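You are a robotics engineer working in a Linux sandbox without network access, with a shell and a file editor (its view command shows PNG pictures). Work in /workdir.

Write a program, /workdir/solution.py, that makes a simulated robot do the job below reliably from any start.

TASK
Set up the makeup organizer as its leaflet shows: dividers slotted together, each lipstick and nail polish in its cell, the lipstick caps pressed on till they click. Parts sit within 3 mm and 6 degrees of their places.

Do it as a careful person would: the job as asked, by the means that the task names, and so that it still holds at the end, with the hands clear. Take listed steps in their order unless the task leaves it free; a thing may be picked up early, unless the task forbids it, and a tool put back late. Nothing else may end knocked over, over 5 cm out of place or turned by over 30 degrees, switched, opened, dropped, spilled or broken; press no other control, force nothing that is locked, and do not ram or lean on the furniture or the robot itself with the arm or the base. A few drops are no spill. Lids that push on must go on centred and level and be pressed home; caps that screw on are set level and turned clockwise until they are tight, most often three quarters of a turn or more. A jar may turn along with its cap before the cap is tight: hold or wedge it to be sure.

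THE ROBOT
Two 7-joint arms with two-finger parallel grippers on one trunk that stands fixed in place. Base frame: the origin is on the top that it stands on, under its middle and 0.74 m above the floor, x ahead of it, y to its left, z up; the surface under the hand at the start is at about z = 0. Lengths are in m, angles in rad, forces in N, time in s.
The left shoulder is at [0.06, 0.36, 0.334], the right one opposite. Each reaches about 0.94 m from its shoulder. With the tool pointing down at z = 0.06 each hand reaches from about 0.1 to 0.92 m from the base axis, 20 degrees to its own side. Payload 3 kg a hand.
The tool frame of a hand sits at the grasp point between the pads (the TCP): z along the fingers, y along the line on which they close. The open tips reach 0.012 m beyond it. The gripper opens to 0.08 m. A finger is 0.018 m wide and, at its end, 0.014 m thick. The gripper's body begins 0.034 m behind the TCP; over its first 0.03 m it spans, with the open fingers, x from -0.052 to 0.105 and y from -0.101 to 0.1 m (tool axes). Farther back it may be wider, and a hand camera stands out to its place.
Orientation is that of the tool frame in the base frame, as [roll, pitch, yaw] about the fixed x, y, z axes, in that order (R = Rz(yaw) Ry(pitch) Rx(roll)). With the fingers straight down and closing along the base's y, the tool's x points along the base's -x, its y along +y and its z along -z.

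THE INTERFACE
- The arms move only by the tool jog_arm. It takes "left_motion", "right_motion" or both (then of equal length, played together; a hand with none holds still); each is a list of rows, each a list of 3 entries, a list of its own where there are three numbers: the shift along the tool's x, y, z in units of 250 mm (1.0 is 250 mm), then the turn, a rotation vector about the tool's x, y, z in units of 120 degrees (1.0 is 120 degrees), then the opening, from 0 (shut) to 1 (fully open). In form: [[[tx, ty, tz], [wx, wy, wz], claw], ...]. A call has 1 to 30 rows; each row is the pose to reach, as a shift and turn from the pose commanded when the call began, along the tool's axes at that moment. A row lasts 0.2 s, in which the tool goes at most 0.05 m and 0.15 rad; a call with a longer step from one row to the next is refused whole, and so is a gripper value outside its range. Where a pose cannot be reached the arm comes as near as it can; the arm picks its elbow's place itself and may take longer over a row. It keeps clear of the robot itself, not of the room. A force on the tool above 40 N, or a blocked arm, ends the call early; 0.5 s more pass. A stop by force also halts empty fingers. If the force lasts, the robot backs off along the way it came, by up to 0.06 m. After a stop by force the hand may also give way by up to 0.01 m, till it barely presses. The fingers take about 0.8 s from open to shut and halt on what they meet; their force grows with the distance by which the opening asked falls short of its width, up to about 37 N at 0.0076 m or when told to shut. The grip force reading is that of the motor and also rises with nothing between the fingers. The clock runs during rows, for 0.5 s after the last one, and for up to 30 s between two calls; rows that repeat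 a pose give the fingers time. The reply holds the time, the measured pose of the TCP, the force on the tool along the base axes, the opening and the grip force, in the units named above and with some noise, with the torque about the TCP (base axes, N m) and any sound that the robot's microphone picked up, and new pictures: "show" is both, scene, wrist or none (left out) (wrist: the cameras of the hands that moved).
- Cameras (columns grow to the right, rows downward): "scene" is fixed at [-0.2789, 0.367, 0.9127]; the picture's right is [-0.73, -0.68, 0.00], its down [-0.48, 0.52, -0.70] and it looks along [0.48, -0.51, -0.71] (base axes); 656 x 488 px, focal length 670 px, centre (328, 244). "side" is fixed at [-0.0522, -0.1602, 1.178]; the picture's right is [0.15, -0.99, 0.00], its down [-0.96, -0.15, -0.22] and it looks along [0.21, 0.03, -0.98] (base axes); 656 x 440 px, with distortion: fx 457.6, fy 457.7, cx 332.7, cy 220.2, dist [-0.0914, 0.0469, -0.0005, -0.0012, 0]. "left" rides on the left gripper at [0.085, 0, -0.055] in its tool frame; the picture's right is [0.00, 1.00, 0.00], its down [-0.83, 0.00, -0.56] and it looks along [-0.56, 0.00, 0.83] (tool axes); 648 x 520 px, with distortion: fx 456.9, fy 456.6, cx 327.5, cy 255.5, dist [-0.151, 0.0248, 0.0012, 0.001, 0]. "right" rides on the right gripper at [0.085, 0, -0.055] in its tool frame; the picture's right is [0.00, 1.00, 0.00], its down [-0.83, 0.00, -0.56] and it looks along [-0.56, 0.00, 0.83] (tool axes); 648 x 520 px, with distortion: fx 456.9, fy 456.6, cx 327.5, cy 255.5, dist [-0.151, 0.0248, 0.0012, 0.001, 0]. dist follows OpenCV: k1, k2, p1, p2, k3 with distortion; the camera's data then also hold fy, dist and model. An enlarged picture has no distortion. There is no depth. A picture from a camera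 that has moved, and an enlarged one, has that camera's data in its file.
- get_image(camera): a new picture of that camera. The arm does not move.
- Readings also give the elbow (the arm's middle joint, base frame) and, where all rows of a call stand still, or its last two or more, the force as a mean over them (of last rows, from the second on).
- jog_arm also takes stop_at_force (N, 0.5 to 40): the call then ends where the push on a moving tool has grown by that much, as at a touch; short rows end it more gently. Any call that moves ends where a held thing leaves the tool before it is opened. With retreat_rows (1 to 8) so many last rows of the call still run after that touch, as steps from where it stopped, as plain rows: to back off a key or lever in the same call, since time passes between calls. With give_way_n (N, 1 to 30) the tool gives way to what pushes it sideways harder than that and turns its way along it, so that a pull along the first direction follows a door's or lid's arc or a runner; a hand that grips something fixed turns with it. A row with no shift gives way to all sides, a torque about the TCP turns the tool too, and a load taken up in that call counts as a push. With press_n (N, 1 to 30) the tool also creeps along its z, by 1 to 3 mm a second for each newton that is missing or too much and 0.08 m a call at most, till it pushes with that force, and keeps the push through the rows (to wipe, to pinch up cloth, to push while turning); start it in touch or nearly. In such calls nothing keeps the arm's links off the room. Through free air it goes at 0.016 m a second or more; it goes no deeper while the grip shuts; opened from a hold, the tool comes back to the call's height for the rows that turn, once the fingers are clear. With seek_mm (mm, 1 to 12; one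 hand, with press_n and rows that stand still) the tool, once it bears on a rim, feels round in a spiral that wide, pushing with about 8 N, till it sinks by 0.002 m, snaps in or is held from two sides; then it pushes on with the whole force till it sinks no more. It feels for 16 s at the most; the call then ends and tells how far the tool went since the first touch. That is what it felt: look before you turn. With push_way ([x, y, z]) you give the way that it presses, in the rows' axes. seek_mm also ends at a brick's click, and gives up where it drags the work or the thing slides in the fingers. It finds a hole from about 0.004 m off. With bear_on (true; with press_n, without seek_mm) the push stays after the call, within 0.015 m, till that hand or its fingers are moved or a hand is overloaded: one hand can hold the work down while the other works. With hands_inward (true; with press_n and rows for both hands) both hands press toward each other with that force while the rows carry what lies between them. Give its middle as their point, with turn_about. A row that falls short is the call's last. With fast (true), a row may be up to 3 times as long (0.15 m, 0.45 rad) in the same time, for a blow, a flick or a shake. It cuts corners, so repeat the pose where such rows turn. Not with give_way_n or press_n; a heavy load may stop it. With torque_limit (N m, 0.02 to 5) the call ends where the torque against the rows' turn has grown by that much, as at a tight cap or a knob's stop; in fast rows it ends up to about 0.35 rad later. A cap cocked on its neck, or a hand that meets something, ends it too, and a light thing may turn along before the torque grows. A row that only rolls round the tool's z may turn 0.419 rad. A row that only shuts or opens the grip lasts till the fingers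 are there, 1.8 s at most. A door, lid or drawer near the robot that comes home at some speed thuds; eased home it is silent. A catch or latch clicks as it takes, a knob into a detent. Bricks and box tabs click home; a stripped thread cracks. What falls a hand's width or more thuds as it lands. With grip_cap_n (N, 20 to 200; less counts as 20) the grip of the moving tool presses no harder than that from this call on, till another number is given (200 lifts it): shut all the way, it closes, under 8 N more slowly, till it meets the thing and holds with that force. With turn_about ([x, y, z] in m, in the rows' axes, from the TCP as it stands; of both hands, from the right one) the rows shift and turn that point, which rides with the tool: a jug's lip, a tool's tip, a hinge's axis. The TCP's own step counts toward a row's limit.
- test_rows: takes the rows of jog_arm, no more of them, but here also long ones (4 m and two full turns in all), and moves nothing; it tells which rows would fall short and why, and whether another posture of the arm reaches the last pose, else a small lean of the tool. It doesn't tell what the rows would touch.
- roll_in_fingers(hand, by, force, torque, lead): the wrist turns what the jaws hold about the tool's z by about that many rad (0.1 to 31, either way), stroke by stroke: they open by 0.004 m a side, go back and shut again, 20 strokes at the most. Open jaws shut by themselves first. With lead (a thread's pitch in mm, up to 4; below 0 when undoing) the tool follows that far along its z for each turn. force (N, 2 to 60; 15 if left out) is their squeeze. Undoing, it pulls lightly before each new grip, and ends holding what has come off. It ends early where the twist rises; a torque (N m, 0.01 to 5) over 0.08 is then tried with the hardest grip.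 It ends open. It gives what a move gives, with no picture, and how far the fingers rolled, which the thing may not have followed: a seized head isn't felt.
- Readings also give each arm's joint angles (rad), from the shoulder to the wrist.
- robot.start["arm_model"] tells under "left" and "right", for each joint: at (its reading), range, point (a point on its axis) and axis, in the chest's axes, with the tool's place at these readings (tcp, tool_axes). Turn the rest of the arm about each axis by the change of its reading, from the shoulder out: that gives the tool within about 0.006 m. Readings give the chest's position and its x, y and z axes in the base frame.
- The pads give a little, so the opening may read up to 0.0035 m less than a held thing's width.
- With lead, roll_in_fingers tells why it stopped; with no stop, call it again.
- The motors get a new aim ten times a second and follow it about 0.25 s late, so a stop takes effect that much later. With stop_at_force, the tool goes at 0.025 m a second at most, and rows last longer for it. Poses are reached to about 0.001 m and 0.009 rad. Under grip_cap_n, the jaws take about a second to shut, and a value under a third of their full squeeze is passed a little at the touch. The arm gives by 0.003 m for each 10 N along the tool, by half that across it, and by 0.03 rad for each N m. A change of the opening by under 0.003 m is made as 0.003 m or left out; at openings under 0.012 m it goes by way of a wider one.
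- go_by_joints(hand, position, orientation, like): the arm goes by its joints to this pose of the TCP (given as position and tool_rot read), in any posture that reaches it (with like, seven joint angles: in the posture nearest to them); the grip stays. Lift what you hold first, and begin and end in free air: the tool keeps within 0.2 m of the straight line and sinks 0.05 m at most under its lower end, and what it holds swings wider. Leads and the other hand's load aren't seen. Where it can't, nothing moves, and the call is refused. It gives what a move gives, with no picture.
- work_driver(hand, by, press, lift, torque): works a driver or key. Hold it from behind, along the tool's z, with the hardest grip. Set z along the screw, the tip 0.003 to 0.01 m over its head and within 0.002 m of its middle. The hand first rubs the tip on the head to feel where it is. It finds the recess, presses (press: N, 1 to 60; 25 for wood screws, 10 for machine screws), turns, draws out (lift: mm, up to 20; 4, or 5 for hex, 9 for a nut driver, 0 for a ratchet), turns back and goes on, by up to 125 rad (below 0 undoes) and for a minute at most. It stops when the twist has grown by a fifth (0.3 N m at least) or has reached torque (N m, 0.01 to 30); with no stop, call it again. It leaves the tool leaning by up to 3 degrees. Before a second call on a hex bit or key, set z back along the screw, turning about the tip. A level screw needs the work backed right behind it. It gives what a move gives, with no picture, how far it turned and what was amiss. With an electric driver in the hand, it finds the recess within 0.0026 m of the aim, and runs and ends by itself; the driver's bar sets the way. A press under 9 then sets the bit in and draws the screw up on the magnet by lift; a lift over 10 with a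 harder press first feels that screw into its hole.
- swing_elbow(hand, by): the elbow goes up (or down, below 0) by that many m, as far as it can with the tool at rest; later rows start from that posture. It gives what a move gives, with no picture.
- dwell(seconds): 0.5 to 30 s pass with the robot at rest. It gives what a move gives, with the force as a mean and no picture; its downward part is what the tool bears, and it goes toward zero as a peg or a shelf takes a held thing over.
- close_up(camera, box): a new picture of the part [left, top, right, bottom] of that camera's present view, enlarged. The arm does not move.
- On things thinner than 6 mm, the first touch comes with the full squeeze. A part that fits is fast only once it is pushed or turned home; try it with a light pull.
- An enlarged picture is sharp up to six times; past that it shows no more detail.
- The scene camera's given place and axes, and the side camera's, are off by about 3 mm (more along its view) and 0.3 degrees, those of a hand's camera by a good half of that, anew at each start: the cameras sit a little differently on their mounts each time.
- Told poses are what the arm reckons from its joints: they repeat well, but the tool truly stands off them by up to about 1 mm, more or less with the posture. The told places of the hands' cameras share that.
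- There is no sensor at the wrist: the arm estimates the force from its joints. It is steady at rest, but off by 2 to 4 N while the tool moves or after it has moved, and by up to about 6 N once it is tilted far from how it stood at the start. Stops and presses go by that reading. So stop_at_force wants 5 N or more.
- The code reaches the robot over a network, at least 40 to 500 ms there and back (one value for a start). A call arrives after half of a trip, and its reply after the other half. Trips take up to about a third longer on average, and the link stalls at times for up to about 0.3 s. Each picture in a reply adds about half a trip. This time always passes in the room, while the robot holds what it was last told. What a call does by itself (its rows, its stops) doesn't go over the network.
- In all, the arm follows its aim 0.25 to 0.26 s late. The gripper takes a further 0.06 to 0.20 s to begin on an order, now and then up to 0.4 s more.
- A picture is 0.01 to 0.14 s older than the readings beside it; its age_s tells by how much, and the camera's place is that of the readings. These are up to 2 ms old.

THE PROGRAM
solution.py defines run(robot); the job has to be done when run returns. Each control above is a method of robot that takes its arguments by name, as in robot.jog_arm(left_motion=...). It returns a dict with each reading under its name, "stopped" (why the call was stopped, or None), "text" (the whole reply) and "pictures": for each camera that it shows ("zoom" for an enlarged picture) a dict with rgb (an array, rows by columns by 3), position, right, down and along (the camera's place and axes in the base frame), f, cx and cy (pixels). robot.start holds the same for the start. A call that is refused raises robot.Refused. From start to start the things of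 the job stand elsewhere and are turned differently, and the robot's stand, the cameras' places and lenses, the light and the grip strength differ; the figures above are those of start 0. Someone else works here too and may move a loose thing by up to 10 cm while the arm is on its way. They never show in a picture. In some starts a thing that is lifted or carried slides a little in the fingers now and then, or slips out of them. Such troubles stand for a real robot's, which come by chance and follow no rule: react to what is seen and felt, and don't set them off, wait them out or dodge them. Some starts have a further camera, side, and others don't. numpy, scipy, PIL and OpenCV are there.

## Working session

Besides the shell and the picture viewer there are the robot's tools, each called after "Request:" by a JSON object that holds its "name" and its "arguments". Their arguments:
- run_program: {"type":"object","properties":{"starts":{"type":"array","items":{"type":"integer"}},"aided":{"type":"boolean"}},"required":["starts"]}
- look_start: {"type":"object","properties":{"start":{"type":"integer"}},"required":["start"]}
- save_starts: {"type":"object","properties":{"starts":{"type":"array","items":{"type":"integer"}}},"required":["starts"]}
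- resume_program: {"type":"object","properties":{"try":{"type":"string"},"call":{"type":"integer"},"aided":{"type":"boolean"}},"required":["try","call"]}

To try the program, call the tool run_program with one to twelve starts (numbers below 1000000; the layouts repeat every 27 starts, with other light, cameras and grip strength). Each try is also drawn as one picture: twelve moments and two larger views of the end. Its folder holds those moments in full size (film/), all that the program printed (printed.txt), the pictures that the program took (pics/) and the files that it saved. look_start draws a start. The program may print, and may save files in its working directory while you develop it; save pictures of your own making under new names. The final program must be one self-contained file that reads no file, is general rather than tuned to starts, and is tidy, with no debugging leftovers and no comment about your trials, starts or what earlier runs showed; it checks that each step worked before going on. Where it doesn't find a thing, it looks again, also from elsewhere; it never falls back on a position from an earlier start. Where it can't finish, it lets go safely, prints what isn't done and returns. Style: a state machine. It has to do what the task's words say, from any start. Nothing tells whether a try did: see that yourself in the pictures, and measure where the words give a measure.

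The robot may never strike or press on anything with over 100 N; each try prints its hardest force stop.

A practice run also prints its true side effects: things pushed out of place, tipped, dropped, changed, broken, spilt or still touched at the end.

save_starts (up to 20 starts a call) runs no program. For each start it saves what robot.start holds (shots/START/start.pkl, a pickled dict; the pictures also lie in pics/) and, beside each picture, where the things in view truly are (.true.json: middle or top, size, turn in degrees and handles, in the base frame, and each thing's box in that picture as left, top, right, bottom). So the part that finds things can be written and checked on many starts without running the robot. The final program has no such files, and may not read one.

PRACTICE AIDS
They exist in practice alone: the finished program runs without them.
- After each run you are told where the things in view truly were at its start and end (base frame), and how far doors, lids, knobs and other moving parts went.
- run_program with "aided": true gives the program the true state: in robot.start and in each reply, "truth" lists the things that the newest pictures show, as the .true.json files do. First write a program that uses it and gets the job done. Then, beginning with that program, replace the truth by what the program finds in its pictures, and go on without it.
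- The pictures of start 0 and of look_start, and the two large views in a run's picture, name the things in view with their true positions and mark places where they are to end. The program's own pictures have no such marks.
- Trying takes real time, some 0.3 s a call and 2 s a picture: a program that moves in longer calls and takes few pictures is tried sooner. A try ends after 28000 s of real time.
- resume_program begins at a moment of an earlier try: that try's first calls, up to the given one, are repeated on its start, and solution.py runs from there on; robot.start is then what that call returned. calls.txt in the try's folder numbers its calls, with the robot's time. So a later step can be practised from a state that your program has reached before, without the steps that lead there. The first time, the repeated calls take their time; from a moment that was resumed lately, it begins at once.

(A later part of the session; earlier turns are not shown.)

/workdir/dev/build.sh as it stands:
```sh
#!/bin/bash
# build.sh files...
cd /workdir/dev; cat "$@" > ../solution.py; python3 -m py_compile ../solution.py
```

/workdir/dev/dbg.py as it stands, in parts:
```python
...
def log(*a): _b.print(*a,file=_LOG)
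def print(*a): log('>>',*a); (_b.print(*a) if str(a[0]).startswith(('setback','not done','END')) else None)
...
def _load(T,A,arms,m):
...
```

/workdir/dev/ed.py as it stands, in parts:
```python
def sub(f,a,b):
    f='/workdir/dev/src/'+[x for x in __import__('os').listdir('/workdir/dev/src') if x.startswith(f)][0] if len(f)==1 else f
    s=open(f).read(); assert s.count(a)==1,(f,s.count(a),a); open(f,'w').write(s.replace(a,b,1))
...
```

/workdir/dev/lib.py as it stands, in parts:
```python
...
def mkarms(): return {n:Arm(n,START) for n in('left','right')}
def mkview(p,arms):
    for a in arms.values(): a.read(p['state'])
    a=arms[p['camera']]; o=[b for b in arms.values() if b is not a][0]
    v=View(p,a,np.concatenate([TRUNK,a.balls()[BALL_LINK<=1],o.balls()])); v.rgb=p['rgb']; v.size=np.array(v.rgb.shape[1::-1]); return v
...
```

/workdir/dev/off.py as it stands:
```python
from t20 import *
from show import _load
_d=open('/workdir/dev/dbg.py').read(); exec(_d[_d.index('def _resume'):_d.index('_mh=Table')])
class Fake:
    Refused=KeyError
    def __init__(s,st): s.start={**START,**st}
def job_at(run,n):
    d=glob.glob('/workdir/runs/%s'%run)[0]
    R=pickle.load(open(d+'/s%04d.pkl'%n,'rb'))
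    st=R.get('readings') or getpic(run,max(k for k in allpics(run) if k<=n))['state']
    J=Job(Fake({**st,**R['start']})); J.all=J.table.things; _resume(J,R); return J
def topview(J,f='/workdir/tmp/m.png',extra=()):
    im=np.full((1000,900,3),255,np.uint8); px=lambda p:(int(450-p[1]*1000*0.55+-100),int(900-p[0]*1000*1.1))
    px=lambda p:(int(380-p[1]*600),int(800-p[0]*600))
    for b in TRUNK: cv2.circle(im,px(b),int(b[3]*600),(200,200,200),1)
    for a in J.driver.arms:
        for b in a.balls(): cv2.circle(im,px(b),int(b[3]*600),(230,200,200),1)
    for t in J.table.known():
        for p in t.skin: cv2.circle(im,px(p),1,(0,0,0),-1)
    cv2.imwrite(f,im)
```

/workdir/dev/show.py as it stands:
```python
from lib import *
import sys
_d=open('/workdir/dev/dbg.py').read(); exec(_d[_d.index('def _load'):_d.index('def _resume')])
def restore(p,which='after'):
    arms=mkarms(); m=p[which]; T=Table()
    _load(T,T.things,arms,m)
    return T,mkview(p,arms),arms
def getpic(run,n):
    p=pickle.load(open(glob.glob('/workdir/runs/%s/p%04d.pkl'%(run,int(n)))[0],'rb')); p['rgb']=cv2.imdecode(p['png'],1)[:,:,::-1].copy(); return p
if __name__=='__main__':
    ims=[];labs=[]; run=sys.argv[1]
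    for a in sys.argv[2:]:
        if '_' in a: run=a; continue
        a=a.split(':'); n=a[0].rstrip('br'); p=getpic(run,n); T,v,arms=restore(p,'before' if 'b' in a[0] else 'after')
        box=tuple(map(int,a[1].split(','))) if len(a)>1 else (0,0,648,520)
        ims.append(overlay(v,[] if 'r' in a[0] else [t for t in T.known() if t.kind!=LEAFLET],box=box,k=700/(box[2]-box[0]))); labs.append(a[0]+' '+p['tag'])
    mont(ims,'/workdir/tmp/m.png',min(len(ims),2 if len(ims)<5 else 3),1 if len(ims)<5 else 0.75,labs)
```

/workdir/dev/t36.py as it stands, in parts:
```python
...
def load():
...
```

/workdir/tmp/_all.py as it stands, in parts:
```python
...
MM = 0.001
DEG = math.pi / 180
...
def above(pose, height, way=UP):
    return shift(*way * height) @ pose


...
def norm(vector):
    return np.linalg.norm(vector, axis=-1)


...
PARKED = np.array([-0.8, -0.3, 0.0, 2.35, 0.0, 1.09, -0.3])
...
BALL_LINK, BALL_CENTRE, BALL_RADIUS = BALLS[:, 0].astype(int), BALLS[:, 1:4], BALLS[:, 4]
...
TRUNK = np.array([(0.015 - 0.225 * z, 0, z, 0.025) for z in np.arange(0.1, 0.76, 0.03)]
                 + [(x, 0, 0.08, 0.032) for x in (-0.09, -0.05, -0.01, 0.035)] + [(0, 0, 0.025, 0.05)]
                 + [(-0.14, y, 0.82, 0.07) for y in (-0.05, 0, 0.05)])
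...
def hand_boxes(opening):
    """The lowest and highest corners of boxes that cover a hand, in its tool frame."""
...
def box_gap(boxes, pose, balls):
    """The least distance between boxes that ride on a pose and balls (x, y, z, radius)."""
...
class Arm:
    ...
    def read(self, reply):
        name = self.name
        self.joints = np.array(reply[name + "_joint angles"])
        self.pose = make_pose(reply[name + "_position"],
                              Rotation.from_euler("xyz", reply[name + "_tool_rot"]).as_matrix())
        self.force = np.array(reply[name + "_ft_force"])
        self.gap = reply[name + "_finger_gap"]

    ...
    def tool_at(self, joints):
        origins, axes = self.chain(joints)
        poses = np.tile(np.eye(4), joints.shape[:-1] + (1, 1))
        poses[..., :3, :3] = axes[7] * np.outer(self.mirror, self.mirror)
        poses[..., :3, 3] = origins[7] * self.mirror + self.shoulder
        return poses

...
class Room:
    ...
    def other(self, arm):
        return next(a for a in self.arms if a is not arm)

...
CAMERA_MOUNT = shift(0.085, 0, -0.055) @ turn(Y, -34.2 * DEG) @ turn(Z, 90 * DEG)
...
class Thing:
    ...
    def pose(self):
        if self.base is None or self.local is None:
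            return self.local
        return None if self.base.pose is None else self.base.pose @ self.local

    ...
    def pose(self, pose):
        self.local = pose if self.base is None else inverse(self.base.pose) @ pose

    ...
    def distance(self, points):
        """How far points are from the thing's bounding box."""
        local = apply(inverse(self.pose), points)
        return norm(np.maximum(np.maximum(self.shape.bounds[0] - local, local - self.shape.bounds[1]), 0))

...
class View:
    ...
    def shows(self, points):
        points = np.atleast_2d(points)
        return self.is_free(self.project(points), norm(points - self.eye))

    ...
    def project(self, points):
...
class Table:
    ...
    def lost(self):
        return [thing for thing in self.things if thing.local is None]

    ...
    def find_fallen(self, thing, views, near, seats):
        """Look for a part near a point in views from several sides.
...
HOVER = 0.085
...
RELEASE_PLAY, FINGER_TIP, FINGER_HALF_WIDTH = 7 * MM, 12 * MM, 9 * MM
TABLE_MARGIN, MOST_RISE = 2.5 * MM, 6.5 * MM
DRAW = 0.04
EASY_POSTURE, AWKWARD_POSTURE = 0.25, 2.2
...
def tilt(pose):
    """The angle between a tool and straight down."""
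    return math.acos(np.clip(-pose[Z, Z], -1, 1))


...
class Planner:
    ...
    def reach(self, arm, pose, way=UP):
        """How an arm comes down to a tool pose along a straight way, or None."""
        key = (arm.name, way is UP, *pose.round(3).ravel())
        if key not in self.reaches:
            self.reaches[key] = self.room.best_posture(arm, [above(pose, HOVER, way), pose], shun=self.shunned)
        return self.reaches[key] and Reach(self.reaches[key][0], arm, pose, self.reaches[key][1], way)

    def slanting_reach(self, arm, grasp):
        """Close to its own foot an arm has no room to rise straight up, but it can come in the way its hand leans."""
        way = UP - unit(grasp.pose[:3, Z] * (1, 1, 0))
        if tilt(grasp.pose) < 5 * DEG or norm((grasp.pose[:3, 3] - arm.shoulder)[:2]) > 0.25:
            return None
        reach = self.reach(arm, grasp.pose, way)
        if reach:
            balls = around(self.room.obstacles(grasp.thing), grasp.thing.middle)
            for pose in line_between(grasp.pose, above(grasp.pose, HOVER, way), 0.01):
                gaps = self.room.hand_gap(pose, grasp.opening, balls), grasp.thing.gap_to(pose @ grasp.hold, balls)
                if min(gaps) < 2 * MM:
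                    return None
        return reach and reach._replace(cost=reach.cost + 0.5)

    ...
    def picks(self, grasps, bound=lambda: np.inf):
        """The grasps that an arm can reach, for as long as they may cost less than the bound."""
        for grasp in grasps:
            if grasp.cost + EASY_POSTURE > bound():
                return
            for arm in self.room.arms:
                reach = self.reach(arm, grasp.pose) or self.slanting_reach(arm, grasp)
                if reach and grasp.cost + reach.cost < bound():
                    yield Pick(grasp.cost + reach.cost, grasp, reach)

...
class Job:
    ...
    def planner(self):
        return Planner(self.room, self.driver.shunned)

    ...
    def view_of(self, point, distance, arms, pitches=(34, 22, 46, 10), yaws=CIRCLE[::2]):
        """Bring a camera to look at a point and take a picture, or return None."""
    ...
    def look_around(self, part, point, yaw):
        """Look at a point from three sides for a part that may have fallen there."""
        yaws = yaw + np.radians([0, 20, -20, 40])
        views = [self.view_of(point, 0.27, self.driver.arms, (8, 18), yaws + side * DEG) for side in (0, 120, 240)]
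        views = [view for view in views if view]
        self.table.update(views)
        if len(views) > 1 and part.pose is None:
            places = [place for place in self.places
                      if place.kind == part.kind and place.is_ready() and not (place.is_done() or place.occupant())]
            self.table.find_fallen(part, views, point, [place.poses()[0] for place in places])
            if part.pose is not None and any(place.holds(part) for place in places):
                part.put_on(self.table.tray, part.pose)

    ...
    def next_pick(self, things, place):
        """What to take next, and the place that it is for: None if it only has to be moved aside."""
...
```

```bash
cd /workdir/dev; export OMP_NUM_THREADS=1; cat > /tmp/a.py <<'E'
from t34 import *
run='031_start133'
J=job_at(run,507); T=J.table
class V: pass
def bring(arm,j): J.last=(arm,j); return True
J.driver.try_to_bring=bring
J.driver.picture=lambda arm: J.last
def sees(pt,a):
    arm,j=a; eye=(arm.tool_at(j)@CAMERA_MOUNT)[:3,3]
    balls=np.concatenate([TRUNK,arm.balls(j)[BALL_LINK<=3],J.room.other(arm).balls(PARKED)])
    line=np.linspace(eye,pt,30); 
    return (norm(line[:,None]-balls[:,:3])-balls[:,3]).min()>-0.003 and T.leaflet.distance(line).min()>0.004
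def one(pt):
    out=[]
    for d,pitches in ((0.27,(8,18)),(0.27,(-4,-14)),(0.38,(8,-4,22,34))):
        n=[]
        for yaw in (0.3,1.3):
            vs=[J.view_of(pt,d,J.driver.arms,pitches,yaw+np.radians(side+np.array([0,20,-20,40]))) for side in (0,120,240)]
            n.append(''.join('-' if not v else 'X' if sees(np.array(pt),v) else 'o' for v in vs))
        out.append('/'.join(n))
    return pt,out
pts=[(0.173,-0.302,0.02),(0.15,-0.45,.02),(0.07,-0.23,.02),(0.07,-0.1,.02),(0.09,0.0,.02),(0.07,0.12,.02),(0.17,0.3,.02),(0.06,-0.5,.02),(0.2,-0.36,.02),(0.63,-0.4,.02),(0.66,-0.6,.02),(0.55,-0.33,.02),(0.49,-0.1,.02),(0.6,0.3,.02),(0.35,-0.7,.02),(0.3,-0.1,.02)]
with mp.Pool(2) as P:
    for r in P.imap(one,pts): print(*r,flush=True)
print(T.high, T.leaflet.middle)
E
time ./py /tmp/a.py 2>&1 | cut -c1-300 | tail -90
```

```text
(0.173, -0.302, 0.02) ['---/---', '-XX/-XX', 'XXX/XXX']
(0.15, -0.45, 0.02) ['---/---', '-X-/-X-', 'XXX/XXX']
(0.07, -0.23, 0.02) ['---/---', '--X/-XX', 'XXX/XXX']
(0.07, -0.1, 0.02) ['XXX/XXX', 'XXX/XX-', 'XXX/XXX']
(0.09, 0.0, 0.02) ['XXX/XXX', '-XX/XX-', 'XXX/XXX']
(0.07, 0.12, 0.02) ['XXX/XXX', '-X-/-XX', 'XXX/XXX']
(0.17, 0.3, 0.02) ['---/---', '-X-/XX-', 'XXX/XXX']
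(0.06, -0.5, 0.02) ['---/---', 'XX-/X--', 'XXX/XXX']
(0.2, -0.36, 0.02) ['---/---', '-XX/-X-', 'XXX/XXX']
(0.63, -0.4, 0.02) ['X--/---', 'X--/X-X', 'XXX/XXX']
(0.66, -0.6, 0.02) ['X--/--X', 'X-X/X-X', 'XXX/XXX']
(0.55, -0.33, 0.02) ['XXX/XXX', 'XXX/X-X', 'XXX/XXX']
(0.49, -0.1, 0.02) ['XXX/XXX', 'X-X/X-X', 'XXX/XXX']
(0.6, 0.3, 0.02) ['XXX/XXX', 'X-X/X-X', 'XXX/XXX']
(0.35, -0.7, 0.02) ['XXX/XXX', 'XXX/-XX', 'XXX/XXX']
(0.3, -0.1, 0.02) ['XXX/XXX', 'XXX/XXX', 'XXX/XXX']
[0.734 0.9  ] [ 0.599 -0.072  0.128]
real	0m3.681s
user	0m5.443s
sys	0m0.692s
```

```bash
cd /workdir/dev; export OMP_NUM_THREADS=1; cat ed.py; cat > /tmp/e.py <<'E'
from ed import *
sub('h','''        """Look at a point from three sides for a part that may have fallen there."""
        yaws = yaw + np.radians([0, 20, -20, 40])
        views = [self.view_of(point, 0.27, self.driver.arms, (8, 18), yaws + side * DEG) for side in (0, 120, 240)]
''','''        """Look at a point from three sides, from as near as there is room, for a part that may have fallen there."""
        arms, sides = self.driver.arms, yaw + np.radians(np.add.outer((0, 120, 240), (0, 20, -20, 40)))
        views = [self.view_of(point, 0.27, arms, (8, 18), yaws) or self.view_of(point, 0.38, arms, (8, -4, 22), yaws)
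                 for yaws in sides]
''')
E
./py /tmp/e.py; ./build.sh src/*.py dbg.py; cat > /tmp/a.py <<'E'
from t34 import *
from show import _load
run='031_start133'
import re
pics=[int(m) for m in re.findall(r'#(\d+) picture',open('/workdir/runs/%s/log.txt'%run).read()) if 507<int(m)<900]
J=job_at(run,507); T=J.table; arms=mkarms(); p=getpic(run,510)
_load(T,J.all,arms,{**p['before'],'things':[(b,l,{**c,'gone':False}) for b,l,c in p['before']['things']]})
pt=np.array([0.173,-0.302,0.012]); good=[]
for n in pics:
    v=mkview(getpic(run,n),arms)
    if v.shows(pt)[0] and norm(v.project(pt)-v.centre)<230: good.append((n,v))
print([n for n,v in good])
part=T.lost()[0]
for k in range(0,len(good)-2,2):
    vs=[v for n,v in good[k:k+3]]; part.local=None; t0=time.time()
    T.find_fallen(part,vs,pt+(0.015,-0.01,0.008),[])
    print([round(norm(v.eye-pt),2) for v in vs],part.pose is not None and ((part.middle-pt)*1e3,part.pose[:3,2]),round(time.time()-t0))
E
./py /tmp/a.py
```

```text
def sub(f,a,b):
    f='/workdir/dev/src/'+[x for x in __import__('os').listdir('/workdir/dev/src') if x.startswith(f)][0] if len(f)==1 else f
    s=open(f).read(); assert s.count(a)==1,(f,s.count(a),a); open(f,'w').write(s.replace(a,b,1))
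def cut(f,a,b,new):
    f='/workdir/dev/src/'+[x for x in __import__('os').listdir('/workdir/dev/src') if x.startswith(f)][0] if len(f)==1 else f
    s=open(f).read(); assert s.count(a)==1,(f,s.count(a),a); i=s.index(a); j=s.index(b,i+1) if b else len(s); open(f,'w').write(s[:i]+new+s[j:])
[510, 513, 518, 522, 571, 573, 576, 580, 634, 637, 639, 691, 694, 698, 701, 766, 768, 770, 773, 825, 827, 831, 834, 897]
[np.float64(0.41), np.float64(0.44), np.float64(0.42)] (array([0.563, 0.422, 0.   ]), array([ 0.86 , -0.511,  0.   ])) 5
[np.float64(0.42), np.float64(0.44), np.float64(0.41)] (array([0.51 , 0.077, 0.   ]), array([ 0.857, -0.515,  0.   ])) 5
[np.float64(0.41), np.float64(0.42), np.float64(0.46)] (array([-0.286,  0.013,  0.   ]), array([ 0.865, -0.501, -0.   ])) 5
[np.float64(0.46), np.float64(0.45), np.float64(0.41)] (array([-0.228,  0.341,  0.   ]), array([-0.866,  0.499, -0.   ])) 5
[np.float64(0.41), np.float64(0.44), np.float64(0.45)] (array([-0.307,  0.159,  0.   ]), array([ 0.865, -0.502, -0.   ])) 5
[np.float64(0.45), np.float64(0.41), np.float64(0.42)] (array([-0.378,  0.291,  0.   ]), array([ 0.862, -0.506, -0.   ])) 5
[np.float64(0.42), np.float64(0.44), np.float64(0.45)] (array([-0.769,  1.25 ,  0.   ]), array([-0.869,  0.496,  0.   ])) 5
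[np.float64(0.45), np.float64(0.41), np.float64(0.4)] (array([-0.139,  0.278,  0.   ]), array([-0.862,  0.507,  0.   ])) 5
[np.float64(0.4), np.float64(0.43), np.float64(0.46)] (array([-0.077,  0.401,  0.   ]), array([ 0.865, -0.501, -0.   ])) 5
[np.float64(0.46), np.float64(0.41), np.float64(0.43)] (array([ 0.563, -0.204, -2.457]), array([-0.866,  0.485, -0.123])) 5
[np.float64(0.43), np.float64(0.44), np.float64(0.45)] (array([-0.795, -0.216,  0.   ]), array([ 0.861, -0.508,  0.   ])) 5
```

```bash
cd /workdir/dev; export OMP_NUM_THREADS=1; cat > /tmp/a.py <<'E'
from t34 import *
J=job_at('031_start133',475); R=J.room; arms={a.name:a for a in J.driver.arms}
rows=pickle.load(open('/workdir/tmp/reached.pkl','rb')); out=[]
for run,n,st,name,q,gap in rows:
    for fa in arms.values():
        arm=arms[name]; P=arm.tool_at(q)
        if norm((P[:3,3]-fa.shoulder)[:2])>0.2: continue
        foot=fa.balls()[BALL_LINK==0]
        g=box_gap(hand_boxes(gap)[5:7],P,foot)
        if g<0.04: out.append((round(P[2,3]*1e3),round(g*1e3),run,n,st,name,fa.name,round(gap*1e3),round(tilt(P)/DEG)))
for o in sorted(set(out)): print(*o)
E
./py /tmp/a.py
```

```text
51 30 026_start26 0284 take left right 59 34
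52 35 022_start20 0641 take left right 53 34
53 21 027_start69 0465 take right right 53 52
53 34 022_start17 0601 take left right 59 34
53 40 027_start57 0665 take right right 60 52
54 32 027_start70 0593 take left right 42 34
54 33 029_start111 0667 take left right 53 51
55 32 027_start57 0609 take left right 53 51
89 38 022_start3 0585 recover left right 53 25
89 39 022_start3 0596 recover left right 53 24
93 40 022_start20 0621 recover left right 53 25
99 37 022_start19 0374 take left right 36 39
100 35 027_start69 0728 take left right 36 34
103 34 027_start69 0469 carry right right 23 52
103 40 026_start26 0288 carry left right 40 34
103 40 027_start70 0597 carry left right 23 34
105 36 031_start133 0491 approach right right 53 51
105 37 027_start57 0656 approach right right 53 51
106 36 026_start25 0451 approach right right 53 50
107 35 027_start75 0735 take right right 36 60
107 37 027_start57 0639 approach right right 53 50
108 36 026_start25 0464 approach right right 48 50
108 37 031_start133 0507 search right right 48 50
112 36 026_start25 0439 approach right right 48 50
113 38 031_start133 0475 approach right right 48 50
```

```bash
cd /workdir/dev; export OMP_NUM_THREADS=1; cat > /tmp/e.py <<'E'
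from ed import *
sub('g','''    def slanting_reach(self, arm, grasp):
''','''    def upright_reach(self, arm, grasp):
        fingers, foot = hand_boxes(grasp.opening)[5:7], arm.balls()[BALL_LINK == 0]
        return box_gap(fingers, above(grasp.pose, HOVER), foot) > FOOT_MARGIN and self.reach(arm, grasp.pose)

    def slanting_reach(self, arm, grasp):
''')
sub('g','''reach = self.reach(arm, grasp.pose) or self.slanting_reach(arm, grasp)''','''reach = self.upright_reach(arm, grasp) or self.slanting_reach(arm, grasp)''')
sub('g','''TABLE_MARGIN, MOST_RISE = 2.5 * MM, 6.5 * MM
''','''TABLE_MARGIN, FOOT_MARGIN, MOST_RISE = 2.5 * MM, 33 * MM, 6.5 * MM
''')
E
./py /tmp/e.py; ./build.sh src/*.py dbg.py; cat > /tmp/a.py <<'E'
from t34 import *
def one(a):
    run,n=a
    J=job_at(run,n); th=J.grasp.thing; P=J.planner()
    pick,pl=J.next_pick([th],J.place)
    return run,n,th.name,th.middle,pick and (round(pick.cost,1),pick.reach.arm.name,round(tilt(pick.grasp.pose)/DEG),pick.reach.way,pick.grasp.width),pl and pl.name
import re
cs=[('031_start133',457),('026_start25',421),('027_start57',625),('027_start57',594)]
for run,upto in (('027_start69',465),('027_start75',735),('026_start24',257),('029_start117',819),('026_start36',661)):
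    ns=[int(m) for m in re.findall(r'APPROACH #(\d+)',open('/workdir/runs/%s/log.txt'%run).read()) if int(m)<upto]; cs.append((run,ns[-1]))
with mp.Pool(2) as P:
    for r in P.imap(one,cs): print(*r,flush=True)
E
./py /tmp/a.py
```

```text
031_start133 457 lipstick cap [ 0.171 -0.301  0.012] (np.float64(5.0), 'right', 52, array([ 0.94 , -0.342,  1.   ]), 0.0237) cap of the pink lipstick
026_start25 421 lipstick cap [ 0.171 -0.301  0.012] (np.float64(4.9), 'right', 52, array([ 0.939, -0.344,  1.   ]), 0.0237) cap of the pink lipstick
027_start57 625 lipstick cap [ 0.073 -0.234  0.012] (np.float64(5.1), 'right', 52, array([0.695, 0.719, 1.   ]), 0.0346) cap of the purple lipstick
027_start57 594 lipstick cap [ 0.078 -0.228  0.012] (np.float64(4.7), 'left', 52, array([0., 0., 1.]), 0.0346) cap of the purple lipstick
027_start69 444 lipstick cap [ 0.12  -0.468  0.012] (np.float64(5.9), 'right', 52, array([-0.184, -0.983,  1.   ]), 0.0237) cap of the pink lipstick
027_start75 724 orange nail polish [ 0.161 -0.426  0.035] (np.float64(3.3), 'right', 60, array([0., 0., 1.]), 0.0174) orange nail polish
026_start24 247 red lipstick [ 0.162 -0.462  0.033] (np.float64(2.6), 'right', 52, array([0., 0., 1.]), 0.0178) red lipstick
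029_start117 806 lipstick cap [ 0.295 -0.431  0.012] (np.float64(5.3), 'right', 0, array([0., 0., 1.]), 0.0237) cap of the purple lipstick
026_start36 648 lipstick cap [ 0.295 -0.432  0.012] (np.float64(5.4), 'right', 0, array([0., 0., 1.]), 0.0237) cap of the purple lipstick
```

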